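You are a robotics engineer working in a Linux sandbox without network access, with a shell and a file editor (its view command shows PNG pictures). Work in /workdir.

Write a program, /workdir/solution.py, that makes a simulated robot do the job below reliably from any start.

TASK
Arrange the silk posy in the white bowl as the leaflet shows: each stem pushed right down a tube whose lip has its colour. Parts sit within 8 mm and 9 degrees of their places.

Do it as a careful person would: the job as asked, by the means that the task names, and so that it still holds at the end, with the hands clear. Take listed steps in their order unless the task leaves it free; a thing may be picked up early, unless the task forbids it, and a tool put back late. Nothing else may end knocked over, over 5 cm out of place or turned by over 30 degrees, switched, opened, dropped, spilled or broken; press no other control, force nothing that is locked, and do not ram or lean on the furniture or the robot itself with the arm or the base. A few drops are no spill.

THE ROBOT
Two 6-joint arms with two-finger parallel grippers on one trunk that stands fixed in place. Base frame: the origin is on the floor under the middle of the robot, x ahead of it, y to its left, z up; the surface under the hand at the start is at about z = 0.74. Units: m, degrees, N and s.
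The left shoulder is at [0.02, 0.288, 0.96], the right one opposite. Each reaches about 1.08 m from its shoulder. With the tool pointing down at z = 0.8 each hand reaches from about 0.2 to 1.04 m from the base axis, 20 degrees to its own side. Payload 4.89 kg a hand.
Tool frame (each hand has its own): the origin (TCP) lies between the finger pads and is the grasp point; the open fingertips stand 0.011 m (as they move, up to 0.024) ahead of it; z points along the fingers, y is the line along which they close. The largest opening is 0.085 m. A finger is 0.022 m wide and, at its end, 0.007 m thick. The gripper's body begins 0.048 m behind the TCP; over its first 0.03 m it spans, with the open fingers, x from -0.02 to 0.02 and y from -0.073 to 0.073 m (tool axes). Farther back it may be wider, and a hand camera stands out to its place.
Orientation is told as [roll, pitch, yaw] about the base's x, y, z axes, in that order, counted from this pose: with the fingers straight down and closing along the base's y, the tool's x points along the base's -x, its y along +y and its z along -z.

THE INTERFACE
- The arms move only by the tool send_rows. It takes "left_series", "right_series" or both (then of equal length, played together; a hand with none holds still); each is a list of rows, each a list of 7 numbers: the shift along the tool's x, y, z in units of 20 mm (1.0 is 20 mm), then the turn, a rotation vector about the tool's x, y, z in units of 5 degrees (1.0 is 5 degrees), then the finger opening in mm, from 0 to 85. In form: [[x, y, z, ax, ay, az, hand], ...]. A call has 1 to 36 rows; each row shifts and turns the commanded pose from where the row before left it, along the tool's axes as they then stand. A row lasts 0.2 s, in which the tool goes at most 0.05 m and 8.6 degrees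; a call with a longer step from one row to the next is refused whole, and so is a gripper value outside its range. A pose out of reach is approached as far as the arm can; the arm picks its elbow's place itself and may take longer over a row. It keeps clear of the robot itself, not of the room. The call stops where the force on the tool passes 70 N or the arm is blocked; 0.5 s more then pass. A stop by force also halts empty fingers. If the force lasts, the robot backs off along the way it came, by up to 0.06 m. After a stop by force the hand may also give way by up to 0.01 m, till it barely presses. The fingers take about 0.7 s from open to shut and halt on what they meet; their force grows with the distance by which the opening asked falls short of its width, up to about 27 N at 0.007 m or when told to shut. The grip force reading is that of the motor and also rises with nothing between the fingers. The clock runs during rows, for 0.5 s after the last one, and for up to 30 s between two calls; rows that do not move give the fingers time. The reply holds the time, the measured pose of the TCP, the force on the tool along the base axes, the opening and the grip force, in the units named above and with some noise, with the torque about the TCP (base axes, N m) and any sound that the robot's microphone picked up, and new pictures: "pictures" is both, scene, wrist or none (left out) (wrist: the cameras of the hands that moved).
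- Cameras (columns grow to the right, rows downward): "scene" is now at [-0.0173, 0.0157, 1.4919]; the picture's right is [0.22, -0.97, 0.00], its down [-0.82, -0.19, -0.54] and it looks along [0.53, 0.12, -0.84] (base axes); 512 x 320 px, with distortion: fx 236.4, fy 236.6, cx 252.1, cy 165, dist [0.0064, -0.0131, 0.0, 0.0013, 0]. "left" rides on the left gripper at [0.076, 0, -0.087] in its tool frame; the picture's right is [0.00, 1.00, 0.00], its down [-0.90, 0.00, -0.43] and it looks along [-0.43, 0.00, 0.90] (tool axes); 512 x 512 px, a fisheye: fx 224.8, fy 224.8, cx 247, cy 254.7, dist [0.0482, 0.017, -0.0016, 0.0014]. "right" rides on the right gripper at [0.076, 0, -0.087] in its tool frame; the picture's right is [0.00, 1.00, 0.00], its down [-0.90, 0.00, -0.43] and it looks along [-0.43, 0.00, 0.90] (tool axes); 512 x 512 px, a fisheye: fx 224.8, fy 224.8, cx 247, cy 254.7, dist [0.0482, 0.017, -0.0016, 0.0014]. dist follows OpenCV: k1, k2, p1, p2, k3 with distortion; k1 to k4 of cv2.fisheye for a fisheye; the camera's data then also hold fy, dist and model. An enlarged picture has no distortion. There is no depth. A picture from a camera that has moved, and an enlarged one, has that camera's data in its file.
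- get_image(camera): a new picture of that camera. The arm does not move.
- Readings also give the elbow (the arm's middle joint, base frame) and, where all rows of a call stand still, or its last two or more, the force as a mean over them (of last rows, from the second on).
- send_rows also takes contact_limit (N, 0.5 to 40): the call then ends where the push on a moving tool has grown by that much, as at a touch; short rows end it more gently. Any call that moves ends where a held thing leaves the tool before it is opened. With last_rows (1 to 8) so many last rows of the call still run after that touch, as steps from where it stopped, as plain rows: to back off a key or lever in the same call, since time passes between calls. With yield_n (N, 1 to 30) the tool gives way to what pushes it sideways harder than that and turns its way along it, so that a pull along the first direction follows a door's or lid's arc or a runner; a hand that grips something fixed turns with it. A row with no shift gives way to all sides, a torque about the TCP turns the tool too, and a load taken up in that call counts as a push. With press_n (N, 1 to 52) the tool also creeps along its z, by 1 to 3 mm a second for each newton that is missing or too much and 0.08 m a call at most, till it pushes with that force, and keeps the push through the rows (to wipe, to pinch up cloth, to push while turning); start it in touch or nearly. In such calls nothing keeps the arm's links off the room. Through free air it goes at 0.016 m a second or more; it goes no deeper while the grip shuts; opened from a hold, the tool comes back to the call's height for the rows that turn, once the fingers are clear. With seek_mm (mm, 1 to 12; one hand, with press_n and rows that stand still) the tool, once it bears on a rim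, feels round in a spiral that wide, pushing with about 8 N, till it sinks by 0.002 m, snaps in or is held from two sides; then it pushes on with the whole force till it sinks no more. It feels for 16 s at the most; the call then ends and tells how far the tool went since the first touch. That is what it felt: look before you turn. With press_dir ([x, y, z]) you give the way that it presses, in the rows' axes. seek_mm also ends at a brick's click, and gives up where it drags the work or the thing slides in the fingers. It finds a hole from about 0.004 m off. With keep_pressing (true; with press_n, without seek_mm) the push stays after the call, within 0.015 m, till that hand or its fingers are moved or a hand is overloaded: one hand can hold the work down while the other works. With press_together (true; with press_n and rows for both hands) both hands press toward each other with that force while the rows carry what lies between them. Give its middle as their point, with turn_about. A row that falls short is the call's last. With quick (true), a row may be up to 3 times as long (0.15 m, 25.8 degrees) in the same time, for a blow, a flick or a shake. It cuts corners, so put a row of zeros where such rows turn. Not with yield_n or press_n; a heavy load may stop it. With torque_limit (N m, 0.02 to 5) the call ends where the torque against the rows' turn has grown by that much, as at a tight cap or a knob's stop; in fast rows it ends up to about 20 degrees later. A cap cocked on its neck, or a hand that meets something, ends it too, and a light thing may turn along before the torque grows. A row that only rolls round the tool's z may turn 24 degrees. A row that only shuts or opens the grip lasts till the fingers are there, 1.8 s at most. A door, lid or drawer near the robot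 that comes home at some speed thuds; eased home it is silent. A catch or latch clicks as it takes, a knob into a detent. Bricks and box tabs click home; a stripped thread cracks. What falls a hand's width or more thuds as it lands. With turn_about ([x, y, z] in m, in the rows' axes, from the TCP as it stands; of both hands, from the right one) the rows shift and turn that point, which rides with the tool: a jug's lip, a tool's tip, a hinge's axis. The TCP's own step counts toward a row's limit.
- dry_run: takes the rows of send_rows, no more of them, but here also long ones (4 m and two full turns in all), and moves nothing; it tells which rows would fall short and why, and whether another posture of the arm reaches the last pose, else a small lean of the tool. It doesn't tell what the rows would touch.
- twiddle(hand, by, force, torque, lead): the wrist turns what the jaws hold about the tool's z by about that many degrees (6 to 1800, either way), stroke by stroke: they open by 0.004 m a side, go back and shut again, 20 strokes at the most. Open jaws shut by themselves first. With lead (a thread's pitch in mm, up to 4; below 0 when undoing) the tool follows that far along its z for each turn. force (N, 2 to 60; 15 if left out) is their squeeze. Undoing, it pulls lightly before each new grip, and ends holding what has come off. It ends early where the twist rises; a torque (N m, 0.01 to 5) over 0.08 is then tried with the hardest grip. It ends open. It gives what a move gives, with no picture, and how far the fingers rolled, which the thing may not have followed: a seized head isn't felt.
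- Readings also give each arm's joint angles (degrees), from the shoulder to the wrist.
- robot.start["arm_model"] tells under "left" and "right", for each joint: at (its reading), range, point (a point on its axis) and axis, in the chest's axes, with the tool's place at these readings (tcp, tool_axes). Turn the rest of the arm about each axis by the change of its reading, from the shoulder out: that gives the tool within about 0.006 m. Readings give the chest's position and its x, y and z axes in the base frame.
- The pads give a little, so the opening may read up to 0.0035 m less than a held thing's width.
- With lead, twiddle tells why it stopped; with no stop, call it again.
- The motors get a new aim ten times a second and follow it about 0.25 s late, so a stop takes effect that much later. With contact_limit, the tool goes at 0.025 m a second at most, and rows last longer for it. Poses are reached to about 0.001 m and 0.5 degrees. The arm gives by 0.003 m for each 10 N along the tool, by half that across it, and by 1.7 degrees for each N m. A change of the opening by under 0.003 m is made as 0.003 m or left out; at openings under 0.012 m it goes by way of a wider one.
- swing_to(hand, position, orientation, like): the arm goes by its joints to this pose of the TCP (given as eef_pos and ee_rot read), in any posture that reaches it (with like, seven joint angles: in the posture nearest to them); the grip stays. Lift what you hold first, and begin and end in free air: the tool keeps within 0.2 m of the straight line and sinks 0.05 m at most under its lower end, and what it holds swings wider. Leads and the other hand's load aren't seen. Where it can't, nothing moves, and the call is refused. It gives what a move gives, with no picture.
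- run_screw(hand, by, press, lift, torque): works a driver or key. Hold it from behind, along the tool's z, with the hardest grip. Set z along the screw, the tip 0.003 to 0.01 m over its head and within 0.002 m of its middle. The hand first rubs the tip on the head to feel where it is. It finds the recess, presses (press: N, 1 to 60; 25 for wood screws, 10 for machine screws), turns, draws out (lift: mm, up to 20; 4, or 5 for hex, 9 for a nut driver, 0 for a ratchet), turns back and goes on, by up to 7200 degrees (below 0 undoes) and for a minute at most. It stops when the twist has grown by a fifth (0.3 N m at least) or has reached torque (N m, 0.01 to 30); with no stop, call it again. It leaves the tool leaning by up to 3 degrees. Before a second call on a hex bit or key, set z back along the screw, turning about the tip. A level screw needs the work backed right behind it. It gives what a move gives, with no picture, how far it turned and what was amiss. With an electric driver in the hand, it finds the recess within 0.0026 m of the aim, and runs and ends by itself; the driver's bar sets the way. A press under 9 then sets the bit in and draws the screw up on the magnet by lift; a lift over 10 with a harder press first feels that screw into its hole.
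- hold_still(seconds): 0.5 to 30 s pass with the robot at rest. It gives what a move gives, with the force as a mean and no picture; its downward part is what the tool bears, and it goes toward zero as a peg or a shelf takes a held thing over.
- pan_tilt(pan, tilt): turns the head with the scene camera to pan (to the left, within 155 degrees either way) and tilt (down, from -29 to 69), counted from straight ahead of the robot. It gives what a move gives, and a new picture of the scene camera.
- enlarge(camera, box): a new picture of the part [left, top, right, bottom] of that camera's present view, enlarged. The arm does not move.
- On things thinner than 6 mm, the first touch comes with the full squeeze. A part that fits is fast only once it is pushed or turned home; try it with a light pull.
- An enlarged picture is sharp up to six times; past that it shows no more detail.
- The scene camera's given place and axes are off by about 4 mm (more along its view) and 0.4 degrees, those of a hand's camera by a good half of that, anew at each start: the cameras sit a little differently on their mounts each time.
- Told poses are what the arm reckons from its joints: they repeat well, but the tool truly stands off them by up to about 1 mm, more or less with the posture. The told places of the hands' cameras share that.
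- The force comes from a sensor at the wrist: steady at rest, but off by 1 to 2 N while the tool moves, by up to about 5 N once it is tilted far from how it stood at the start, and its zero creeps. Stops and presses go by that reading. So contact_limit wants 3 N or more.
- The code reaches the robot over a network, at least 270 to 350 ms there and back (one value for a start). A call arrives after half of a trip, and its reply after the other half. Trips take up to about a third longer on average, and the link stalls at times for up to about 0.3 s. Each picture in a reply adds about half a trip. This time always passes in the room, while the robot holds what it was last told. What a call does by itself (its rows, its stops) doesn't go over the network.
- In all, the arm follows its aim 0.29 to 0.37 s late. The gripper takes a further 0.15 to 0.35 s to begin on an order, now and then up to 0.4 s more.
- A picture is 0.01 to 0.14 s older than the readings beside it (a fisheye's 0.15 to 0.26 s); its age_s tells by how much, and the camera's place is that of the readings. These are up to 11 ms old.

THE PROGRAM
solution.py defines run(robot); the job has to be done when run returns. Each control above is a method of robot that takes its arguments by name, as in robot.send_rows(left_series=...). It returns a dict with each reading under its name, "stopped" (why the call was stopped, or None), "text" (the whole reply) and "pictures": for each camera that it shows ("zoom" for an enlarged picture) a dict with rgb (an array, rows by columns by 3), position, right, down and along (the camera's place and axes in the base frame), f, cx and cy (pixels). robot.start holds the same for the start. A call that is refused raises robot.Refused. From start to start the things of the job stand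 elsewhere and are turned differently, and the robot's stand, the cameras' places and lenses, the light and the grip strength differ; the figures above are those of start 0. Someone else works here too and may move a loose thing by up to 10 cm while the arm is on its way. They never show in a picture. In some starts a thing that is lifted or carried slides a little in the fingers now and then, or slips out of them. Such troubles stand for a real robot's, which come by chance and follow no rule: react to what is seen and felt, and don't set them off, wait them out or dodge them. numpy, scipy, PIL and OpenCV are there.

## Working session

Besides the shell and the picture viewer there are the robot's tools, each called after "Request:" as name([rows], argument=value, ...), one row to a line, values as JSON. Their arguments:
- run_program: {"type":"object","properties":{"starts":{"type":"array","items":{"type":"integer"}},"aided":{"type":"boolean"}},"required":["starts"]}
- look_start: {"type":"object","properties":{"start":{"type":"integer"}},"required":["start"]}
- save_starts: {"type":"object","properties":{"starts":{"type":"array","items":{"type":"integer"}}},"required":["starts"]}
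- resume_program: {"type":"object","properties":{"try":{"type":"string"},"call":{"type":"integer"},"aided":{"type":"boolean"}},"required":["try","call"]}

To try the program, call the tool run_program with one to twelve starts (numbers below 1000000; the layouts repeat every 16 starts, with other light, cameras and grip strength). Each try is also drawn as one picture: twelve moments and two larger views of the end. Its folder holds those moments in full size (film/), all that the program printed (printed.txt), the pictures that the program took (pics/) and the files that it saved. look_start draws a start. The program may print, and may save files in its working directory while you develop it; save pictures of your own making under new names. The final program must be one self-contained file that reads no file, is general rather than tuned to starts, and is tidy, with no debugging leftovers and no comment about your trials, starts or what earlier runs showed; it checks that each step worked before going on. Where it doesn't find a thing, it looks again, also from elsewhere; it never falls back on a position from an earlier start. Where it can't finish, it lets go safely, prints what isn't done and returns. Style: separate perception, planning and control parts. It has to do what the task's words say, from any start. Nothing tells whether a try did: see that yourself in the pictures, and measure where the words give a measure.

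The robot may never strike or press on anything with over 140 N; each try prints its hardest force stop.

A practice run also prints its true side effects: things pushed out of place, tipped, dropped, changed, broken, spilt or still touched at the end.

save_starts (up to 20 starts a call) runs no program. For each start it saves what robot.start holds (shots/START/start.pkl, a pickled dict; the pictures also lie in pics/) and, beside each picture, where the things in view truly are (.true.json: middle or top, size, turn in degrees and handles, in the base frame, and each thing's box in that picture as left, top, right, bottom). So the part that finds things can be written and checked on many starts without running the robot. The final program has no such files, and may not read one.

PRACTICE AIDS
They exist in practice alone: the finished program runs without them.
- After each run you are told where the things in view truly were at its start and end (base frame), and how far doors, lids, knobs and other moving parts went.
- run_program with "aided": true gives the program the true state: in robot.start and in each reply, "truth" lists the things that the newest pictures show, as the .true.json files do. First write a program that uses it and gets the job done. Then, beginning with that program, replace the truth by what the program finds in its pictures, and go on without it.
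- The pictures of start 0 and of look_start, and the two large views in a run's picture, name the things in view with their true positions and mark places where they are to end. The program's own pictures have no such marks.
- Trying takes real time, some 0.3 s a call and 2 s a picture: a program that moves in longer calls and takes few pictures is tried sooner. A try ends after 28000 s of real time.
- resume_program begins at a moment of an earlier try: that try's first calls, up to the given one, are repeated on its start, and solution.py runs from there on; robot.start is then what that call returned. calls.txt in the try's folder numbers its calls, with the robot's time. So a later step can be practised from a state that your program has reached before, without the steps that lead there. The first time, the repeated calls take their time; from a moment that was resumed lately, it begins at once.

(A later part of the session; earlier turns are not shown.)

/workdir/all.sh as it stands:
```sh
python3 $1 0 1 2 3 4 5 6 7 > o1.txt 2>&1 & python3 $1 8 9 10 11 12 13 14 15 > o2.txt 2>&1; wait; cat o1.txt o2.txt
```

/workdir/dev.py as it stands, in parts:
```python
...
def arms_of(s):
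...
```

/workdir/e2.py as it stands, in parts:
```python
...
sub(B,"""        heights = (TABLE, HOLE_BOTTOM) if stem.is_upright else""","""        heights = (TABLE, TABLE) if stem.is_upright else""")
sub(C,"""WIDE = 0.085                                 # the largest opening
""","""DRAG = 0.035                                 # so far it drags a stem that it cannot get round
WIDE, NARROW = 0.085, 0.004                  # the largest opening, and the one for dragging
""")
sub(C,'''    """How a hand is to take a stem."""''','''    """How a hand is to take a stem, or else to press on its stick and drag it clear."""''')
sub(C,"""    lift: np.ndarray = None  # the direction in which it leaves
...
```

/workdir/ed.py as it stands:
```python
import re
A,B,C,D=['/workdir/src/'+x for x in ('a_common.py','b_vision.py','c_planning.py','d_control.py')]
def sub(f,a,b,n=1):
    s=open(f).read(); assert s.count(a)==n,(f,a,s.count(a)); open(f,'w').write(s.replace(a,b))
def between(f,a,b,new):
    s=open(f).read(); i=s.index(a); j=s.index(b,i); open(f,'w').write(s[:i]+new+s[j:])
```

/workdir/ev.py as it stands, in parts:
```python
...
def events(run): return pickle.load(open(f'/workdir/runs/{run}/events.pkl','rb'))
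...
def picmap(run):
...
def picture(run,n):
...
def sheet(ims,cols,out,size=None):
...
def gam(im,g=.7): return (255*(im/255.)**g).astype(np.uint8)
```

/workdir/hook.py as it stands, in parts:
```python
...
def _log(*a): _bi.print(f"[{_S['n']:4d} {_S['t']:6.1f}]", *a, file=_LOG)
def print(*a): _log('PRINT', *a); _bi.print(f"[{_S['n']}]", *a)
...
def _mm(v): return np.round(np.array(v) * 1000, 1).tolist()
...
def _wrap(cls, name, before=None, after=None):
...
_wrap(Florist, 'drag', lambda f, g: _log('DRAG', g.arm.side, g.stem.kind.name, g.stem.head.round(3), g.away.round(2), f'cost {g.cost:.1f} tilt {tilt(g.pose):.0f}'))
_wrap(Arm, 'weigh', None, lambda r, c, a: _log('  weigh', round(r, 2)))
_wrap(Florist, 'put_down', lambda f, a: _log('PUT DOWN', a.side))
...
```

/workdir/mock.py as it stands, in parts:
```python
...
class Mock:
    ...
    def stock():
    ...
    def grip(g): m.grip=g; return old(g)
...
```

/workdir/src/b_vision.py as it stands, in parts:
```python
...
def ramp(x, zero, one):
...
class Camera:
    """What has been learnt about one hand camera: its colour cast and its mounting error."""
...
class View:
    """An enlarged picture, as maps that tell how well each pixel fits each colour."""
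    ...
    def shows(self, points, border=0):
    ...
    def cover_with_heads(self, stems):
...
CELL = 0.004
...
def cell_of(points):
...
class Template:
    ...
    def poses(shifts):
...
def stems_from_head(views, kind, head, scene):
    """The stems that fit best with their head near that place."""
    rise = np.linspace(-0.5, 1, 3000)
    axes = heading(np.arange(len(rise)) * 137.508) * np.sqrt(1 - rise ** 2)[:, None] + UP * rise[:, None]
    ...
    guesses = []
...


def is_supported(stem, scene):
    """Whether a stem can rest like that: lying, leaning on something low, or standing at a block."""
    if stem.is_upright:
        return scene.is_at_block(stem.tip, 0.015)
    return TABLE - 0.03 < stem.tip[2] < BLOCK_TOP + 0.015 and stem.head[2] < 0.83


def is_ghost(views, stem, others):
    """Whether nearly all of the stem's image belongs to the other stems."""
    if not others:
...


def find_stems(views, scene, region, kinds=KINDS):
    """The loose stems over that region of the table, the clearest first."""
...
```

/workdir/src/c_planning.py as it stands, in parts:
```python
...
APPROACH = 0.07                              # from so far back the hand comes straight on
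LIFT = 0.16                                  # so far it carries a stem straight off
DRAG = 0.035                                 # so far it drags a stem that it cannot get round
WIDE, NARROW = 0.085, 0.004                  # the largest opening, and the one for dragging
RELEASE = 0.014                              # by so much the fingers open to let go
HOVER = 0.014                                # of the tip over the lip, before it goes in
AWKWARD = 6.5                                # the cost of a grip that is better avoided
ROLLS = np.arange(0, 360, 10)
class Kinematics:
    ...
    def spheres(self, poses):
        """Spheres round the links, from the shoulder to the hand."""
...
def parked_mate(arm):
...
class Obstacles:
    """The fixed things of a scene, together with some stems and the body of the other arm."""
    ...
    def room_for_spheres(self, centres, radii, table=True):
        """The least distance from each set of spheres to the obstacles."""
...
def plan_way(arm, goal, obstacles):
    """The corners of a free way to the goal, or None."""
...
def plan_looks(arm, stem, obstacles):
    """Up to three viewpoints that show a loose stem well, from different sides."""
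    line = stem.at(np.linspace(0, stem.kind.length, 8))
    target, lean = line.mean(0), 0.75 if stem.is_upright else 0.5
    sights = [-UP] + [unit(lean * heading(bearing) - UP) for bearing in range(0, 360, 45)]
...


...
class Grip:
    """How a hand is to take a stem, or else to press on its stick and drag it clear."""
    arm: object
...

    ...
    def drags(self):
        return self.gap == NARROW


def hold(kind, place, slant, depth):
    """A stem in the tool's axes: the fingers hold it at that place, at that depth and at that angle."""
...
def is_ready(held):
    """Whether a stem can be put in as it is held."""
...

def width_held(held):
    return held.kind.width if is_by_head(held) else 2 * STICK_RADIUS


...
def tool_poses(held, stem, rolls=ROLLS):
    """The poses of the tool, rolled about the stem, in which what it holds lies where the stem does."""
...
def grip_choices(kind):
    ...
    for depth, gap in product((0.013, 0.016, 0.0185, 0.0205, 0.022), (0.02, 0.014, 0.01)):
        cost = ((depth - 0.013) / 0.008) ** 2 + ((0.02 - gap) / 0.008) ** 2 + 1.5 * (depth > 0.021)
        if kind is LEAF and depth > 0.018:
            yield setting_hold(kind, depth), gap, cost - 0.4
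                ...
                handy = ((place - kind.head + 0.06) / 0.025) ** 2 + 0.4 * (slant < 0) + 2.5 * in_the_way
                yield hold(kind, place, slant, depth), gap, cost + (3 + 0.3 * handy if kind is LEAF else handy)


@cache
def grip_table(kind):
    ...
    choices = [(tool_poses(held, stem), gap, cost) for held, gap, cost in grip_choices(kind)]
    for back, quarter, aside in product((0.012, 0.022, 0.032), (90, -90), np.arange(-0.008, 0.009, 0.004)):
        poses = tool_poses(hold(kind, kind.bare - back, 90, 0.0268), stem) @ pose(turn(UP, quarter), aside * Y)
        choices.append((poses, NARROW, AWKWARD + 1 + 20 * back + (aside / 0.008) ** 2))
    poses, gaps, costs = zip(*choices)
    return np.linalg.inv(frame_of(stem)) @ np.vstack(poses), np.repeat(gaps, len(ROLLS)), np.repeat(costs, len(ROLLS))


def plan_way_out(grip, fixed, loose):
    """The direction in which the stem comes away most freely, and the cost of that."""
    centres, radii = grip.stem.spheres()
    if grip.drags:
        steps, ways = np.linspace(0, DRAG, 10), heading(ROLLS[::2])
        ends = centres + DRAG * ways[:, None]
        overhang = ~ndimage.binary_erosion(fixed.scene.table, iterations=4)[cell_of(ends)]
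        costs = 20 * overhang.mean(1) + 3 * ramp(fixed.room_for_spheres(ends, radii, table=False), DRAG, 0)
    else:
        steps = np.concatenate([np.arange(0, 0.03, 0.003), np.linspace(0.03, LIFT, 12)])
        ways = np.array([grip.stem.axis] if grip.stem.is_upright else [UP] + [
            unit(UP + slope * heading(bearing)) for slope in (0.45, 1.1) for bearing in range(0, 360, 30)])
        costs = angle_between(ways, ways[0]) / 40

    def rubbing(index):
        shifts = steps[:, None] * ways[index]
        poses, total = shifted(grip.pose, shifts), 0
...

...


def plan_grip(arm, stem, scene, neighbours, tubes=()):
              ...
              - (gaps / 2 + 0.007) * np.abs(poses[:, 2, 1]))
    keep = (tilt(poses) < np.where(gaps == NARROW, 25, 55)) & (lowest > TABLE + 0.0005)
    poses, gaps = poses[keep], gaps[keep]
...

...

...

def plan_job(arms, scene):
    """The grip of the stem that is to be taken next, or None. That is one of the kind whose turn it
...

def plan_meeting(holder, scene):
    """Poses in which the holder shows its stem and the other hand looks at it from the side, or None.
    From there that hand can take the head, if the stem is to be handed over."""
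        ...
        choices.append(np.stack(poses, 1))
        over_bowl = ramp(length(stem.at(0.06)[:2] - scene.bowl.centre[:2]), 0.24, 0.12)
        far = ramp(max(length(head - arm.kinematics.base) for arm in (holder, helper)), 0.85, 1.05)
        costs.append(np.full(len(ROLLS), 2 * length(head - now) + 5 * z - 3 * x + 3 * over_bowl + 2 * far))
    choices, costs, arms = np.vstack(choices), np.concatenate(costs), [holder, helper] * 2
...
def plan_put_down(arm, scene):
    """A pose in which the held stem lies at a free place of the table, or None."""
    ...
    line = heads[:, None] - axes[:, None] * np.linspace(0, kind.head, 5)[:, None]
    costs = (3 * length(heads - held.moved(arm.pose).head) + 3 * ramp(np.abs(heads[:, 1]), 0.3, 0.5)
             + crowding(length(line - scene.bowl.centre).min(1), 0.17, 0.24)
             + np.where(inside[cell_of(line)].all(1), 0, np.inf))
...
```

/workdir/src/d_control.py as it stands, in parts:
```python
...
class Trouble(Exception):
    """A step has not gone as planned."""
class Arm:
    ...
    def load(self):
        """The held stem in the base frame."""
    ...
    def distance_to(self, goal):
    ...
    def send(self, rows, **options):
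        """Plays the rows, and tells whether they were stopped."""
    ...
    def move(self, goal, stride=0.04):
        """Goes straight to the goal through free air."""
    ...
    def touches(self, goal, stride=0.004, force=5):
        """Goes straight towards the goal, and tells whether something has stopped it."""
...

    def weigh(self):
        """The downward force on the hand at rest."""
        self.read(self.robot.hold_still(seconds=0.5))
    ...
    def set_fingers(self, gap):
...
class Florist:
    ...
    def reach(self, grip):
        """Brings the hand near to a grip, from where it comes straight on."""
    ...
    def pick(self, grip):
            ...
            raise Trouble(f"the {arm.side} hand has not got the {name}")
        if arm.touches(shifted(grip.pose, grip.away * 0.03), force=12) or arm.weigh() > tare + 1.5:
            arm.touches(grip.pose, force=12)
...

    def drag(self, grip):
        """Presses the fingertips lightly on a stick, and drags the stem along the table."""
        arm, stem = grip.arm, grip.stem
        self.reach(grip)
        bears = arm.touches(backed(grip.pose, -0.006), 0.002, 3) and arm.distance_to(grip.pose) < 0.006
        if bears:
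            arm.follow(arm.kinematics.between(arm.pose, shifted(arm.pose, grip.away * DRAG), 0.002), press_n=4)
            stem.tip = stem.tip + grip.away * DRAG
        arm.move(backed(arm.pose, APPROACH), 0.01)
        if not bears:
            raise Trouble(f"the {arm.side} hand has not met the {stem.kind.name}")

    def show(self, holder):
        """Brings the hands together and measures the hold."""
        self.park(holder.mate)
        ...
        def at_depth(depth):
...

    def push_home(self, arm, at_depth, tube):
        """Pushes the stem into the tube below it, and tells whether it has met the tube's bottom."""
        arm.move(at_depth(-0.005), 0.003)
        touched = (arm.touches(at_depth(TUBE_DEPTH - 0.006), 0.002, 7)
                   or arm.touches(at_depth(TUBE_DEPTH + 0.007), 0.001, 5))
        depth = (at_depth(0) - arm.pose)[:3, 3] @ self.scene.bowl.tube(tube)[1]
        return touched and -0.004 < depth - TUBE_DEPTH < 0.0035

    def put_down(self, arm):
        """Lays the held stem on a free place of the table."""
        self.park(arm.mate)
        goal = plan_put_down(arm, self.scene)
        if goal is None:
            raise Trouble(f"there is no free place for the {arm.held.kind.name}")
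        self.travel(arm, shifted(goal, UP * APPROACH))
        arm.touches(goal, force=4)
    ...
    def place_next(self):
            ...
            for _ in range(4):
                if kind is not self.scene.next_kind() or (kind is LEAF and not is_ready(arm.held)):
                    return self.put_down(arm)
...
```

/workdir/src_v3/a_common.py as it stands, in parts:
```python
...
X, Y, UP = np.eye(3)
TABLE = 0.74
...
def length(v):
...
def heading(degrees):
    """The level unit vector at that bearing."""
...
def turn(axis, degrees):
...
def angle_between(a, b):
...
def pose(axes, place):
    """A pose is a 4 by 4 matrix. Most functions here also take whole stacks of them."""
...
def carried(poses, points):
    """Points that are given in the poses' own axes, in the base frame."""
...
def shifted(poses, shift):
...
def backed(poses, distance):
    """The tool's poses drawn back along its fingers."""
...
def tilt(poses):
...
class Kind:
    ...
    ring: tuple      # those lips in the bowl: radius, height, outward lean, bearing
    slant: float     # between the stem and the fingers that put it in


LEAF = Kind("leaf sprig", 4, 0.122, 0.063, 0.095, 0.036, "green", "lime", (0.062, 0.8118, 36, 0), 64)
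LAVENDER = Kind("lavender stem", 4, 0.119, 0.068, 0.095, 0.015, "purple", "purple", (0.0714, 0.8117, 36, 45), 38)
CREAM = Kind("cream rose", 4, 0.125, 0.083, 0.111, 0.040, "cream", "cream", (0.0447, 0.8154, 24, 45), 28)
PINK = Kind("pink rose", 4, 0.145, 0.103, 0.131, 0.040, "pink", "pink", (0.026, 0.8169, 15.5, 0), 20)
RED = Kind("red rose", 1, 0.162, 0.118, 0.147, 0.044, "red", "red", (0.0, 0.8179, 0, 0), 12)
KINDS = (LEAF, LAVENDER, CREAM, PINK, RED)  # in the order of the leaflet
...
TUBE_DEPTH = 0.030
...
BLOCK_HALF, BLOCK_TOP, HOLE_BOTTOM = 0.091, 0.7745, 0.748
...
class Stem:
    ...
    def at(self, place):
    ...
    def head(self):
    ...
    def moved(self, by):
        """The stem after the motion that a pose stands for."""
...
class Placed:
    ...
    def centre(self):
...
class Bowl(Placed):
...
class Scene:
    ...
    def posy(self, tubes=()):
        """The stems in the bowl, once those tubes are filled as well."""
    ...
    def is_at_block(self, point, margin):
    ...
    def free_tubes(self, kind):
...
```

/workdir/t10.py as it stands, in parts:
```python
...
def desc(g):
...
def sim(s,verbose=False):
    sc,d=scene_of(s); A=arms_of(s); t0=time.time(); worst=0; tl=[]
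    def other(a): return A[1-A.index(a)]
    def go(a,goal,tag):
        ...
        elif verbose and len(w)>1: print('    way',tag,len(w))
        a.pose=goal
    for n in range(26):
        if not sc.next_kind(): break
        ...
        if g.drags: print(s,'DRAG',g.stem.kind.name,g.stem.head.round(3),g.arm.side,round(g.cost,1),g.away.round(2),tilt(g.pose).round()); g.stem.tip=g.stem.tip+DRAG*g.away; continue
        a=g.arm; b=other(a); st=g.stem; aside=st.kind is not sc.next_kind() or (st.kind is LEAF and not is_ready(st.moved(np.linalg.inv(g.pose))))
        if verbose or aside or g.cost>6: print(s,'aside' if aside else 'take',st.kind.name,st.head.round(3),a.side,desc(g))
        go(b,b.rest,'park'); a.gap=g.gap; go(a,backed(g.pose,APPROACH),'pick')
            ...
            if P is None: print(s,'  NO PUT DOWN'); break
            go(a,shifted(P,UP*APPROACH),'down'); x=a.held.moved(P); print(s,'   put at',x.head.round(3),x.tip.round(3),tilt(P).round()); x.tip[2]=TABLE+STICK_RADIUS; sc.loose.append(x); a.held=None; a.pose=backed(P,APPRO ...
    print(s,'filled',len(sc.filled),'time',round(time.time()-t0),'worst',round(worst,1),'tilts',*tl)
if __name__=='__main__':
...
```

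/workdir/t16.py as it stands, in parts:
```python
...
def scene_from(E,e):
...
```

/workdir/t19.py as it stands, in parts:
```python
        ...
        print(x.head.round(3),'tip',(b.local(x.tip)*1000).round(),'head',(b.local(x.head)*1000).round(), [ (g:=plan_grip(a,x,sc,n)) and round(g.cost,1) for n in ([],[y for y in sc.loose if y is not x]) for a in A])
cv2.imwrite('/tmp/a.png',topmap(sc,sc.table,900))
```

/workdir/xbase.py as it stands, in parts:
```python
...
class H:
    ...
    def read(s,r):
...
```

```bash
cd /workdir && export OMP_NUM_THREADS=1 && cat hist.py; python3 hist.py 018_start31 "cream rose" "[0.33,0.48]"; python3 - <<'E'
from ev import *
run='018_start31'; ns=[n for n in picmap(run) if 429<n<466]; print(ns)
ims=[]
for n in ns:
    p=picture(run,n); v=View(p,Camera())
    if v.shows(np.array([.351,.495,.802]),20): ims.append(gam(p['rgb'][...,::-1]).copy()); cv2.putText(ims[-1],str(n),(10,30),0,1,(0,0,255),2)
sheet(ims[-6:],3,'/tmp/a.png',480)
E
```

```text
from ev import *
run,name=sys.argv[1:3]; p=np.array(eval(sys.argv[3])); last=None
for e in events(run):
    if e['tag']=='look':
        ts=[t['centre'] for t in e['truth'] if t['name'].startswith(name) and length(np.array(t['centre'][:2])-p)<.12]
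        if ts!=last: print(e['n'],e['side'],ts)
        last=ts
28 right [[0.326, 0.481, 0.752]]
222 left [[0.323, 0.482, 0.751]]
650 left [[0.351, 0.495, 0.802]]
[431, 433, 435, 442, 444, 446, 448, 450, 452, 455, 457, 459, 461, 463, 465]
```

View /tmp/a.png

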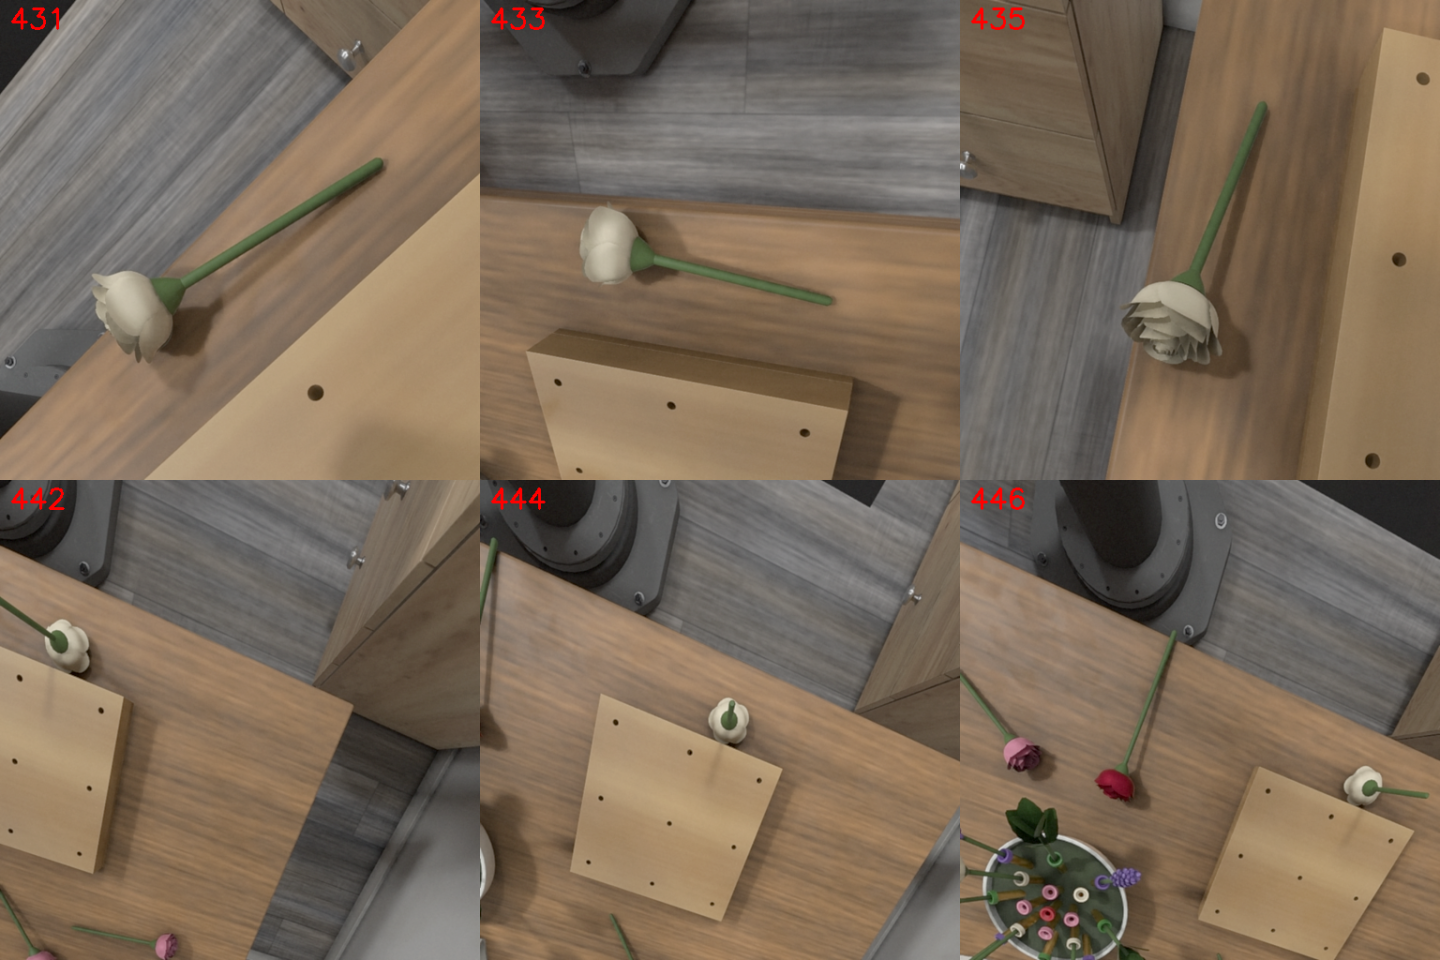

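```bash
cd /workdir && python3 - <<'E'
import glob,re
for f in sorted(glob.glob('runs/01[268]*/dev.txt')):
    L=open(f).read().split('\n')
    for i,l in enumerate(L):
        if 'has slipped' in l:
            g=[x for x in L[:i] if 'GRIP' in x][-1]; st=[x for x in L[max(0,i-4):i] if 'stop:' in x]
            print(f[5:16],l[:14],'| grip',g[:14],re.sub(r'side.*gap','',g[19:])[:70],'|',st and st[-1][:45])
E
cat t3.py
```

```text
012_start6/ [ 380  880.7]  | grip [ 374  866.5]  left cream rose [0.363 0.066 0.759] pl 71.2 sl 82.0  0.02 cost 1.5 til | []
016_start18 [  85  193.2]  | grip [  78  176.2]  left leaf sprig [0.51  0.629 0.757] pl 51.7 sl 64.0  0.02 cost 1.2 til | [  84  191.8]    stop: stopped in row 7 (left
016_start18 [ 501 1195.7]  | grip [ 494 1180.4]  left pink rose [0.412 0.296 0.758] pl 91.2 sl -82.0  0.02 cost 2.9 til | [ 500 1194.4]    stop: stopped in row 5 (left
016_start26 [ 493 1202.4]  | grip [ 487 1185.6]  left cream rose [0.43  0.103 0.759] pl 49.3 sl 94.0  0.02 cost 2.0 til | []
016_start27 [ 215  492.5]  | grip [ 204  466.2]  left lavender stem [0.466 0.545 0.843] pl 93.4 sl 38.0  0.035 cost 1.3 | [ 214  491.1]    stop: stopped in row 3 (left
018_start16 [  58  121.4]  | grip [  52  107.7]  left leaf sprig [0.368 0.245 0.756] pl 51.7 sl 64.0  0.02 cost 1.7 til | [  57  120.0]    stop: stopped in row 7 (left
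018_start16 [ 739 1669.4]  | grip [ 735 1660.3]  left pink rose [0.473 0.666 0.758] pl 80.6 sl 82.0  0.02 cost 0.3 tilt | [ 738 1668.0]    stop: stopped in row 7 (left
018_start22 [ 379  886.5]  | grip [ 375  877.2]  left cream rose [0.406 0.589 0.758] pl 50.9 sl -82.0  0.02 cost 0.9 ti | [ 378  885.2]    stop: stopped in row 8 (left
018_start22 [ 601 1364.1]  | grip [ 595 1351.3]  right pink rose [ 0.65  -0.182  0.758] pl 80.6 sl 82.0  0.02 cost 0.3  | [ 600 1362.8]    stop: stopped in row 6 (righ
018_start22 [ 768 1711.5]  | grip [ 761 1695.8]  left pink rose [0.538 0.245 0.758] pl 69.5 sl 94.0  0.02 cost 1.5 tilt | [ 767 1710.2]    stop: stopped in row 6 (left
018_start30 [ 316  764.8]  | grip [ 312  755.6]  left leaf sprig [0.703 0.302 0.757] pl 51.7 sl 64.0  0.02 cost 1.1 til | [ 315  763.4]    stop: stopped in row 7 (left
018_start31 [ 785 1665.1]  | grip [ 781 1655.9]  left pink rose [0.625 0.662 0.759] pl 80.6 sl 82.0  0.02 cost 0.3 tilt | [ 784 1663.7]    stop: stopped in row 8 (left
from dev import *
for s in map(int,sys.argv[1:]):
    S,C,b,T=loadc(s); t0=time.time()
    sc=Scene(b,find_leaflet(S),find_blocks(S)); sc.table=find_table(S); st=find_stems(S,sc,ndimage.binary_dilation(find_table(S),iterations=12)); o=[]
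    for k in KINDS:
        o.append('| '+k.name[:4])
        for x in st:
            if x.kind is k:
                c=x.at(k.length/2); ts=[length(np.array(t['centre'])-c) for t in T if t['name']==k.name]
                e=min(ts+[1]); o.append(f"{x.score*100:.0f}"+('' if e<.007 else f'(e{e*1000:.0f})' if e<.03 else '?'))
    print(s,len(sc.blocks),round(time.time()-t0),*o)
    pickle.dump([(KINDS.index(x.kind),x.tip,x.axis,x.score) for x in st],open(f'data/stems{s}.pkl','wb'))
```

```bash
cd /workdir && export OMP_NUM_THREADS=1 && cat > e3.py <<'E'
from ed import *
sub(D,"arm.weigh() > tare + 1.5","arm.weigh() > tare + 2.5")
sub(C,"""WIDE, NARROW = 0.085, 0.004                  # the largest opening, and the one for dragging
""","""WIDE = 0.085                                 # the largest opening
""")
sub(C,'''    """How a hand is to take a stem, or else to press on its stick and drag it clear."""''','''    """How a hand is to take a stem."""''')
sub(C,"""        return self.gap == NARROW
""",'''        """A head that is pinched lengthwise needs no room at its sides, but can only be dragged."""
        return abs(self.pose[:3, 1] @ self.stem.axis) > 0.5
''')
between(C,"    for back, quarter, aside in product(","    poses, gaps, costs = zip(*choices)",'''    lengthwise = tool_poses(hold(kind, kind.length - kind.span / 2, 81, 0.023), stem)
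    for quarter, aside in product((90, -90), (0, 0.005, -0.005)):
        choices.append((lengthwise @ pose(turn(UP, quarter), aside * Y), kind.span + 0.016, AWKWARD + 1 + 200 * abs(aside)))
''')
sub(C,"np.where(gaps == NARROW, 25, 55)","np.where(np.abs(poses[:, :3, 1] @ stem.axis) > 0.5, 30, 55)")
sub(A,"""    slant: float     # between the stem and the fingers that put it in

""",'''    slant: float     # between the stem and the fingers that put it in

    @property
    def span(self):
        """The length of the head."""
        return self.length - self.bare

''')
between(D,"    def drag(self, grip):","    def show(self, holder):",'''    def drag(self, grip):
        """Pinches a head lengthwise and drags it clear along the table."""
        arm, stem = grip.arm, grip.stem
        self.reach(grip)
        if arrived := not arm.touches(grip.pose) or arm.distance_to(grip.pose) < 0.003:
            arm.set_fingers(stem.kind.span - 0.014)
            arm.touches(shifted(grip.pose, grip.away * DRAG + 0.004 * UP), force=12)
            stem.tip = stem.tip + grip.away * DRAG / 2
            arm.set_fingers(grip.gap)
        arm.move(backed(arm.pose, APPROACH), 0.015)
        if not arrived:
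            raise Trouble(f"the {arm.side} hand has not got to the {stem.kind.name}")

''')
# seek
sub(D,'''    def weigh(self):
''','''    def feel_round(self, direction):
        """Presses that way and feels round, till what the hand holds sinks into a hole."""
        along = [*map(float, direction @ self.pose[:3, :3])]
        self.send(np.zeros((3, 6)), press_n=5, press_dir=along, seek_mm=4)

    def weigh(self):
''')
between(D,"    def push_home(self, arm, at_depth, tube):","    def put_down(self, arm):",'''    def push_home(self, arm, at_depth, tube):
        """Pushes the stem into the tube below it, and tells whether it has met the tube's bottom."""
        seated = self.scene.bowl.seated(tube)

        def short_by():
            return (arm.load.tip - seated.tip) @ seated.axis

        arm.move(at_depth(-0.005), 0.003)
        touched = (arm.touches(at_depth(TUBE_DEPTH - 0.006), 0.002, 7)
                   or arm.touches(at_depth(TUBE_DEPTH + 0.007), 0.001, 5))
        if touched and 0.004 < short_by() < TUBE_DEPTH + 0.004:
            arm.feel_round(-seated.axis)
        return touched and -0.0035 < short_by() < 0.004

''')
# on its head
sub(B,"rise = np.linspace(-0.5, 1, 3000)","rise = np.linspace(-1, 1, 4000)")
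between(B,"def is_supported(","def is_ghost(",'''def is_supported(stem, scene):
    """Whether a stem can rest like that: it stands at a block, or its lower end is on something."""
    if stem.is_upright:
        return scene.is_at_block(stem.tip, 0.015)
    return TABLE - 0.03 < min(stem.tip[2], stem.head[2] - stem.kind.width / 2) < BLOCK_TOP + 0.015


''')
sub(C,"0.75 if stem.is_upright else 0.5","0.75 if abs(stem.axis[2]) > 0.9 else 0.5")
sub(C,"""        cost = ((depth - 0.013) / 0.008) ** 2 + ((0.02 - gap) / 0.008) ** 2 + 1.5 * (depth > 0.021)
""","""        cost = ((depth - 0.013) / 0.008) ** 2 + ((0.02 - gap) / 0.008) ** 2 + 3 * (depth > 0.021)
""")
sub(C,"""                yield hold(kind, place, slant, depth), gap, cost + (3 + 0.3 * handy if kind is LEAF else handy)
""","""                yield hold(kind, place, slant, depth), gap, cost + (3 + 0.3 * handy if kind is LEAF else handy)
    for place, slant in product((0.025, 0.045), (128, 140, -128, -140)):
        yield hold(kind, place, slant, 0.013), 0.02, 3.5
""")
sub(C,'''def width_held(held):
''','''def is_of_use(held):
    """Whether a stem can be put in as it is held, or at least be handed over."""
    return is_ready(held) or (held.kind is not LEAF and held.axis[2] < 0.5)


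def width_held(held):
''')
sub(D,"(kind is LEAF and not is_ready(arm.held)):","not is_of_use(arm.held):")
sub('t10.py',"(st.kind is LEAF and not is_ready(st.moved(np.linalg.inv(g.pose))))","not is_of_use(st.moved(np.linalg.inv(g.pose)))")
sub('hook.py',"_wrap(Arm, 'weigh'","""_wrap(Arm, 'feel_round', lambda a, d: a.load, lambda r, c, a, d: _log('  SEEK', _mm(a.load.tip - c.tip), f'sank {(a.load.tip - c.tip) @ d * 1000:.1f}'))
_wrap(Arm, 'weigh'""")
E
python3 e3.py && python3 grips.py 018 | tail -14 && bash all.sh t3.py
```

```text
129
15.9 018_start16  735 pink 80.6 82.0 0.02 1 0.0044 None the pink rose has slipped out of the left han
15.9 018_start22  595 pink 80.6 82.0 0.02 1 0.0044 None the pink rose has slipped out of the right ha
15.9 018_start31  781 pink 80.6 82.0 0.02 1 0.0044 None the pink rose has slipped out of the left han
18.4 018_start22  375 cream 50.9 -82.0 0.02 0 0.0044 None the cream rose has slipped out of the left ha
18.5 018_start22  761 pink 69.5 94.0 0.02 11 0.0044 None the pink rose has slipped out of the left han
18.5 018_start31  438 cream 59.5 94.0 0.02 12 0.0199 None the left hand has not got the cream rose.
18.9 018_start16   52 leaf 51.7 64.0 0.02 18 0.0044 None the leaf sprig has slipped out of the left ha
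18.9 018_start28  134 leaf 51.7 64.0 0.014 17 0.0046 None the leaf sprig does not come free.
18.9 018_start30  312 leaf 51.7 64.0 0.02 17 0.0046 None the leaf sprig has slipped out of the left ha
21.8 018_start16  578 cream 71.4 82.0 0.02 11 0.0199 None the left hand has not got the cream rose.
Counter({16: 47, 19: 37, 18: 24, 20: 16, 13: 4, 22: 1})
0 2 5 | leaf 71 67 62 57 | lave 53 51 49 47 | crea 73 66 66 63 | pink 80? 74 64 57 | red  60?
1 2 5 | leaf 73 72(e10) 71 66 45? | lave 51 50 49 42 | crea 70 67 67 63 | pink 70 57 56? 55 | red  62?
2 2 5 | leaf 74 67 59 59 36? | lave 51 50 49 42 | crea 70 64 62 61 | pink 65 64 62 53? | red  63?
3 2 7 | leaf 72 65 65 59 | lave 52 52 48 42 | crea 74 66 66 63 | pink 72 68? 68 65 38? 35? | red  67?
4 2 6 | leaf 75 69 66 62 | lave 51 48 47 46 | crea 70 66 63 59 | pink 68 64 63 58? | red  66?
5 2 6 | leaf 73 68 62 61 | lave 51 49 49 45 | crea 66 66 58 54 | pink 65 65 63 60? | red  55?
6 2 5 | leaf 72 64 58 52(e10) 43? 40(e29) | lave 53 48 47 46 | crea 72 66 62 58 | pink 70 62? 57 52 | red  55?
7 2 5 | leaf 72 71 66 59 | lave 54 54 53 50 | crea 77 70 69 66 | pink 76 66 65 64? | red  64?
8 2 5 | leaf 66 65 61 57 | lave 52 49 49 45 | crea 69 67 62 54 | pink 69 69 66? 62 | red  60?
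9 2 6 | leaf 70 70 65 62 34? | lave 52 51 50 46 | crea 73 69 67 64 | pink 74 70 69 65? | red  63?
10 2 5 | leaf 68 64 56 55 | lave 49 46 44 44 | crea 73 71 70 58? | pink 68 66 63 54? | red  61?
11 2 6 | leaf 64 57 55 54 | lave 49 48 46 45 | crea 72 67 61 49 | pink 65 64 64 57? | red  65? 35?
12 2 5 | leaf 69 66 60 57 | lave 50 48 47 46 | crea 71 66 64 60 | pink 76 72 67 60? | red  63?
13 2 6 | leaf 71 70 62 57 40? 36? | lave 53 52 51 42 | crea 70 65 61 50 | pink 66 61? 60 56 | red  66?
14 2 6 | leaf 72 58 56 54 | lave 51 48 48 40 | crea 70 65 63 59 | pink 71 69 63? 62 36? | red  71?
15 2 5 | leaf 64 59 57 55 37? | lave 52 48 48 46 | crea 68 68 66 60 | pink 68 60? 57 54 | red  67?
```

```bash
cd /workdir && export OMP_NUM_THREADS=1 && cat > t20.py <<'E'
from t16 import *
def survey_views(run,E,stock):
    ns=[n for n in picmap(run) if n<=stock['n']][-12:]; s=stock['state']; V=[]
    for i,n in enumerate(ns):
        p=picture(run,n); v=View(p,Camera(**s['arms'][i>=6]['cam'])); v.rgb=p['rgb']; v.cover_with_heads([Bowl(**s['bowl']).seated(k) for k in s['filled']]); V.append(v)
    return V
if __name__=='__main__':
  run=sys.argv[1]; E=events(run); A=arms_of(int(run.split('start')[1])%16)
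  for e in [e for e in E if e['tag']=='stock' and int(sys.argv[2])<=e['n']<=int(sys.argv[3])]:
    V=survey_views(run,E,e); sc=scene_from(E,e); found=find_stems(V,sc,ndimage.binary_dilation(sc.table,iterations=12))
    print(e['n'],*[f'{x.kind.name[:4]} {x.score:.2f}' for x in found])
    sc.loose=[stem for kind in KINDS for stem in [s for s in found if s.kind is kind][:len(sc.free_tubes(kind))]]
    g=plan_job(A,sc)
    if g:
        import t10; print('  ',g.stem.head.round(3),g.stem.axis.round(2),g.arm.side,t10.desc(g),len(plan_looks(g.arm,g.stem,Obstacles(sc,sc.posy()))))
        a=g.arm; a.held=g.stem.moved(np.linalg.inv(g.pose)); a.pose=shifted(g.pose,g.away*LIFT); a.gap=.004; sc.loose.remove(g.stem); P=plan_put_down(a,sc); print('  down',P is not None and (a.held.moved(P).head.round(3),tilt(P).round(), plan_way(a,shifted(P,UP*APPROACH),Obstacles(sc,sc.posy()+sc.loose,parked_mate(a))) is not None)); a.held=None; a.pose=a.rest; a.gap=.085
E
python3 t20.py 018_start31 460 520
```

```text
465 red  0.73 pink 0.72 crea 0.66 pink 0.66 pink 0.64 pink 0.60
   [0.349 0.495 0.76 ] [-0.02  0.02 -1.  ] left s cost 5.0 pl 25 sl 140 d 13.0 gap 20 tilt 39 lift 0 3
  down (array([ 0.608, -0.304,  0.798]), np.float64(59.0), True)
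491 red  0.75 pink 0.69 pink 0.68 pink 0.66 crea 0.66 pink 0.65 pink 0.36 leaf 0.34
   [0.348 0.496 0.756] [-0.02 -0.   -1.  ] left s cost 5.1 pl 25 sl 140 d 13.0 gap 20 tilt 40 lift 0 3
  down (array([ 0.608, -0.304,  0.798]), np.float64(59.0), True)
517 red  0.73 pink 0.71 pink 0.66 pink 0.63 pink 0.61 leaf 0.49 pink 0.33 pink 0.33 pink 0.31
```

```bash
cd /workdir && export OMP_NUM_THREADS=1 && timeout 570 bash all.sh t10.py | cut -c1-150
```

```text
0 aside leaf sprig [ 0.547 -0.232  0.789] right s cost 3.6 pl 10 sl -82 d 13.0 gap 20 tilt 12 lift 0
0    put at [ 0.672 -0.24   0.77 ] [ 0.719 -0.159  0.754] 1.0
0 filled 17 time 29 worst 2.1 tilts 28 28 28 28 2 2 20 2 4 4 13 4 13 14 13 14 11
1 aside pink rose [0.607 0.004 0.76 ] left s cost 2.1 pl 80 sl 82 d 16.0 gap 10 tilt 0 lift 0
1    put at [ 0.672 -0.176  0.763] [ 0.672 -0.306  0.745] 0.0
1 filled 17 time 30 worst 2.5 tilts 28 28 28 28 2 2 2 17 4 4 4 11 14 13 14 13 11
2 filled 17 time 64 worst 5.5 tilts 28 28 28 28 2 2 2 2 4 4 11 4 14 13 19 14 11
3 aside pink rose [0.494 0.259 0.761] left s cost 2.1 pl 50 sl 94 d 20.5 gap 20 tilt 11 lift 0
3    put at [0.704 0.304 0.763] [0.639 0.416 0.745] 12.0
3 aside leaf sprig [ 0.337 -0.175  0.753] left s cost 8.8 pl 50 sl -82 d 22.0 gap 20 tilt 3 lift 0
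3    put at [ 0.64  -0.208  0.761] [ 0.64  -0.302  0.746] 1.0
3 filled 17 time 24 worst 2.2 tilts 28 28 28 31 2 2 2 23 4 4 4 13 13 14 14 13 12
4 aside leaf sprig [0.376 0.297 0.757] left H cost 5.6 pl 95 sl 82 d 10.0 gap 56 tilt 1 lift 0
4    put at [ 0.704 -0.112  0.761] [ 0.751 -0.193  0.746] 1.0
4 filled 17 time 20 worst 1.2 tilts 28 28 28 31 2 2 2 2 4 4 4 4 13 13 13 13 11
5 filled 17 time 26 worst 1.4 tilts 28 28 28 28 2 2 17 2 4 4 4 11 13 14 13 14 11
6 aside leaf sprig [0.296 0.573 0.754] left s cost 4.4 pl 40 sl 82 d 20.5 gap 20 tilt 1 lift 0
6    put at [0.352 0.272 0.761] [0.433 0.319 0.746] 1.0
6 take leaf sprig [ 0.391 -0.038  0.843] right s cost 6.6 pl 50 sl 58 d 13.0 gap 20 tilt 53 lift 5
6 filled 17 time 26 worst 1.6 tilts 28 28 28 22 2 2 6 3 4 4 5 14 14 13 13 14 11
7 take leaf sprig [ 0.347 -0.243  0.756] left s cost 6.8 pl 48 sl 64 d 20.5 gap 10 tilt 18 lift 24
7 aside pink rose [0.476 0.175 0.758] left s cost 4.5 pl 80 sl 82 d 20.5 gap 10 tilt 30 lift 24
7    put at [0.352 0.272 0.763] [0.352 0.142 0.745] 10.0
7 filled 17 time 48 worst 4.1 tilts 28 28 28 28 2 2 6 2 4 4 5 4 14 13 13 14 11
8 aside leaf sprig [ 0.395 -0.279  0.757] right s cost 4.1 pl 50 sl 82 d 20.5 gap 20 tilt 2 lift 0
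8    put at [ 0.736 -0.272  0.761] [ 0.817 -0.225  0.746] 1.0
8 take cream rose [ 0.433 -0.282  0.762] right s cost 6.8 pl 70 sl 82 d 20.5 gap 10 tilt 49 lift 0
8 filled 17 time 22 worst 1.5 tilts 28 28 31 28 2 2 2 2 4 4 4 4 13 14 13 14 11
9 filled 17 time 31 worst 2.7 tilts 28 28 28 28 2 2 23 2 4 4 15 4 13 14 13 14 11
10 aside leaf sprig [ 0.505 -0.018  0.759] right H cost 5.7 pl 95 sl 60 d 10.0 gap 56 tilt 20 lift 0
10    put at [ 0.704 -0.24   0.761] [ 0.785 -0.287  0.746] 21.0
10 take pink rose [0.402 0.487 0.763] left s cost 6.2 pl 90 sl 82 d 20.5 gap 10 tilt 10 lift 0
10 filled 17 time 54 worst 4.0 tilts 28 28 28 28 2 2 2 12 4 4 4 9 14 13 13 14 12
11 aside cream rose [0.616 0.42  0.765] left s cost 1.8 pl 70 sl 82 d 18.5 gap 20 tilt 4 lift 24
11    put at [ 0.64  -0.176  0.763] [ 0.64  -0.286  0.746] 1.0
11 aside leaf sprig [0.589 0.294 0.753] left s cost 4.0 pl 50 sl 82 d 20.5 gap 20 tilt 1 lift 0
11    put at [ 0.576 -0.272  0.761] [ 0.495 -0.319  0.746] 1.0
11 filled 17 time 59 worst 4.9 tilts 28 28 28 28 2 2 2 23 4 4 4 13 13 14 13 14 11
12 aside leaf sprig [0.605 0.385 0.757] left s cost 3.7 pl 50 sl -82 d 18.5 gap 20 tilt 1 lift 0
12    put at [0.64  0.304 0.761] [0.64  0.398 0.746] 1.0
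12 aside leaf sprig [ 0.349 -0.092  0.75 ] right s cost 5.5 pl 50 sl 82 d 20.5 gap 14 tilt 4 lift 0
12    put at [ 0.416 -0.272  0.761] [ 0.463 -0.353  0.746] 1.0
12 aside pink rose [0.409 0.26  0.759] left s cost 1.1 pl 80 sl 82 d 16.0 gap 20 tilt 1 lift 24
12    put at [0.64  0.304 0.763] [0.64  0.434 0.745] 0.0
12 DRAG leaf sprig [0.38  0.361 0.757] left 8.4 [-0.17 -0.98  0.  ] 30.0
12 aside leaf sprig [0.374 0.326 0.757] left s cost 4.3 pl 30 sl -82 d 20.5 gap 20 tilt 1 lift 0
12    put at [0.352 0.304 0.762] [0.352 0.21  0.746] 10.0
12 filled 17 time 25 worst 1.3 tilts 28 28 28 28 2 2 2 12 4 4 4 9 14 13 13 14 11
13 filled 17 time 22 worst 1.3 tilts 28 28 28 28 2 2 2 2 4 4 4 7 14 13 14 13 11
14 aside cream rose [ 0.539 -0.044  0.761] right s cost 0.7 pl 40 sl 82 d 18.5 gap 20 tilt 0 lift 0
14    put at [ 0.672 -0.24   0.763] [ 0.727 -0.335  0.746] 1.0
14 aside leaf sprig [ 0.479 -0.05   0.76 ] left s cost 4.8 pl 50 sl 82 d 18.5 gap 14 tilt 2 lift 0
14    put at [0.704 0.304 0.761] [0.751 0.385 0.746] 1.0
14 aside pink rose [0.352 0.54  0.758] left s cost 0.4 pl 80 sl 82 d 16.0 gap 20 tilt 1 lift 0
14    put at [0.672 0.304 0.763] [0.737 0.416 0.745] 0.0
14 aside leaf sprig [0.341 0.488 0.758] left s cost 4.3 pl 50 sl 82 d 20.5 gap 20 tilt 10 lift 0
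14    put at [0.608 0.336 0.761] [0.655 0.417 0.746] 1.0
14 filled 17 time 23 worst 1.7 tilts 28 28 28 28 2 2 2 15 4 4 4 9 13 14 13 14 11
15 filled 17 time 23 worst 1.2 tilts 28 28 28 33 2 2 15 2 4 4 11 4 14 13 13 14 11
```

```bash
cd /workdir && export OMP_NUM_THREADS=1 && cat > e4.py <<'E'
from ed import *
between(C,"def plan_way_out(","    def rubbing(index):",'''def plan_way_out(grip, fixed, loose):
    """The direction in which the stem comes away most freely and stays over the table, and the cost of that."""
    centres, radii = grip.stem.spheres()
    if grip.drags:
        steps, ways = np.linspace(0, DRAG, 10), heading(ROLLS[::2])
        costs = 3 * ramp(fixed.room_for_spheres(centres + DRAG * ways[:, None], radii, table=False), DRAG, 0)
    else:
        steps = np.concatenate([np.arange(0, 0.03, 0.003), np.linspace(0.03, LIFT, 12)])
        ways = np.array([grip.stem.axis] if grip.stem.is_upright else [UP] + [
            unit(UP + slope * heading(bearing)) for slope in (0.45, 1.1) for bearing in range(0, 360, 30)])
        costs = angle_between(ways, ways[0]) / 40
    inside = CELL * ndimage.distance_transform_edt(fixed.scene.table)[cell_of(grip.stem.head + steps[-1] * ways)]
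    risks = (10 if grip.drags else 1.5) * ramp(inside, 0.07, 0)
    costs += risks - risks.min()

''')
sub(C,'''def plan_meeting(holder, scene):
''','''def over_bowl(start, ends, scene):
    """The share of each straight way from which a stem could fall on to the bowl."""
    return ramp(length((np.linspace(start, ends, 8) - scene.bowl.centre)[..., :2]), 0.2, 0.1).mean(0)


def plan_meeting(holder, scene):
''')
sub(C,"""        over_bowl = ramp(length(stem.at(0.06)[:2] - scene.bowl.centre[:2]), 0.24, 0.12)
""","""        risk = ramp(length(stem.at(0.06)[:2] - scene.bowl.centre[:2]), 0.24, 0.12) + 2 * over_bowl(now, head, scene)
""")
sub(C,"+ 3 * over_bowl + 2 * far","+ 3 * risk + 2 * far")
sub(C,"""    costs = (3 * length(heads - held.moved(arm.pose).head) + 3 * ramp(np.abs(heads[:, 1]), 0.3, 0.5)
""","""    now = held.moved(arm.pose).head
    costs = (3 * length(heads - now) + 3 * ramp(np.abs(heads[:, 1]), 0.3, 0.5) + 6 * over_bowl(now, heads, scene)
""")
sub('t10.py',"        a.pose=goal\n","""        if a.held and tag in ('meet','down') and w:
            H=np.vstack([carried(a.kinematics.between(p,q,.04),a.held.head[None])[:,0] for p,q in zip([a.pose]+w,w)]); ex.append((length((H-sc.bowl.centre)[:,:2])<.11).mean()); ins=CELL*ndimage.distance_transform_edt(sc.table)[cell_of(H)]; ed.append((ins<.03).mean())
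        a.pose=goal
""")
sub('t10.py',"worst=0; tl=[]","worst=0; tl=[]; ex=[]; ed=[]")
sub('t10.py',"'tilts',*tl)","'over bowl %.2f edge %.2f'%(np.mean(ex),np.mean(ed)),'tilts',*tl)")
sub('t10.py',"if verbose or aside or g.cost>6:","if verbose or g.cost>6:")
sub('t10.py',"print(s,'   put at',x.head.round(3),x.tip.round(3),tilt(P).round());","verbose and print(s,'   put at',x.head.round(3),x.tip.round(3),tilt(P).round());")
E
cp -r src /tmp/src_before && python3 e4.py && timeout 570 bash all.sh t10.py | cut -c1-150
```

```text
0 filled 17 time 32 worst 2.4 over bowl 0.00 edge 0.00 tilts 28 28 28 28 2 2 20 2 4 4 13 4 14 13 13 14 11
1 filled 17 time 33 worst 2.7 over bowl 0.00 edge 0.00 tilts 28 28 28 28 2 2 2 17 4 4 4 11 14 13 13 14 11
2 filled 17 time 70 worst 5.8 over bowl 0.00 edge 0.00 tilts 28 28 28 28 2 2 2 2 4 4 4 11 14 13 19 14 11
3 aside leaf sprig [ 0.337 -0.175  0.753] left s cost 9.4 pl 50 sl -82 d 22.0 gap 20 tilt 3 lift 24
3 filled 17 time 26 worst 2.3 over bowl 0.00 edge 0.00 tilts 28 28 28 31 2 2 2 23 4 4 4 13 13 14 14 13 12
4 aside leaf sprig [0.376 0.297 0.757] left H cost 6.4 pl 95 sl 82 d 10.0 gap 56 tilt 1 lift 24
4 filled 17 time 22 worst 1.3 over bowl 0.00 edge 0.00 tilts 28 28 28 28 2 2 2 2 4 4 4 4 13 13 13 13 11
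5 filled 17 time 28 worst 1.7 over bowl 0.00 edge 0.00 tilts 28 28 28 28 2 2 17 2 4 4 11 4 13 14 13 14 11
6 take leaf sprig [ 0.391 -0.038  0.843] right s cost 6.6 pl 50 sl 58 d 13.0 gap 20 tilt 53 lift 5
6 filled 17 time 27 worst 1.6 over bowl 0.00 edge 0.00 tilts 28 28 28 22 2 2 6 3 4 4 5 14 14 13 13 14 11
7 take leaf sprig [ 0.347 -0.243  0.756] left s cost 6.1 pl 48 sl 64 d 20.5 gap 10 tilt 18 lift 0
7 take lavender stem [ 0.608 -0.304  0.747] right s cost 6.1 pl 55 sl 82 d 22.0 gap 20 tilt 5 lift 0
7 filled 17 time 53 worst 4.2 over bowl 0.00 edge 0.00 tilts 28 28 28 28 2 2 2 2 4 4 4 5 14 13 13 14 11
8 take cream rose [ 0.433 -0.282  0.762] right s cost 6.8 pl 70 sl 82 d 20.5 gap 10 tilt 49 lift 0
8 filled 17 time 23 worst 1.6 over bowl 0.00 edge 0.00 tilts 28 28 31 28 2 2 2 2 4 4 4 4 14 13 13 14 11
9 filled 17 time 33 worst 2.7 over bowl 0.00 edge 0.00 tilts 28 28 28 28 2 2 23 2 4 4 15 4 13 14 13 14 11
10 take pink rose [0.402 0.487 0.763] left s cost 6.5 pl 90 sl 82 d 20.5 gap 10 tilt 10 lift 0
10 filled 17 time 59 worst 4.1 over bowl 0.00 edge 0.00 tilts 28 28 28 28 2 2 2 12 4 4 9 4 14 13 13 14 11
11 filled 17 time 62 worst 5.1 over bowl 0.00 edge 0.00 tilts 28 28 28 28 2 2 2 23 4 4 4 13 13 14 13 14 11
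12 DRAG leaf sprig [0.38  0.361 0.757] left 8.4 [-0.17 -0.98  0.  ] 30.0
12 filled 17 time 27 worst 1.4 over bowl 0.00 edge 0.00 tilts 28 28 28 28 2 2 2 12 4 4 4 9 14 13 13 14 11
13 filled 17 time 24 worst 1.3 over bowl 0.00 edge 0.00 tilts 28 28 28 28 2 2 2 2 4 4 4 7 14 13 14 13 11
14 filled 17 time 24 worst 1.8 over bowl 0.00 edge 0.00 tilts 28 28 28 28 2 2 2 15 4 4 4 9 13 14 14 13 11
15 filled 17 time 23 worst 1.3 over bowl 0.00 edge 0.00 tilts 28 28 28 33 2 2 15 2 4 11 4 4 14 13 13 14 11
```

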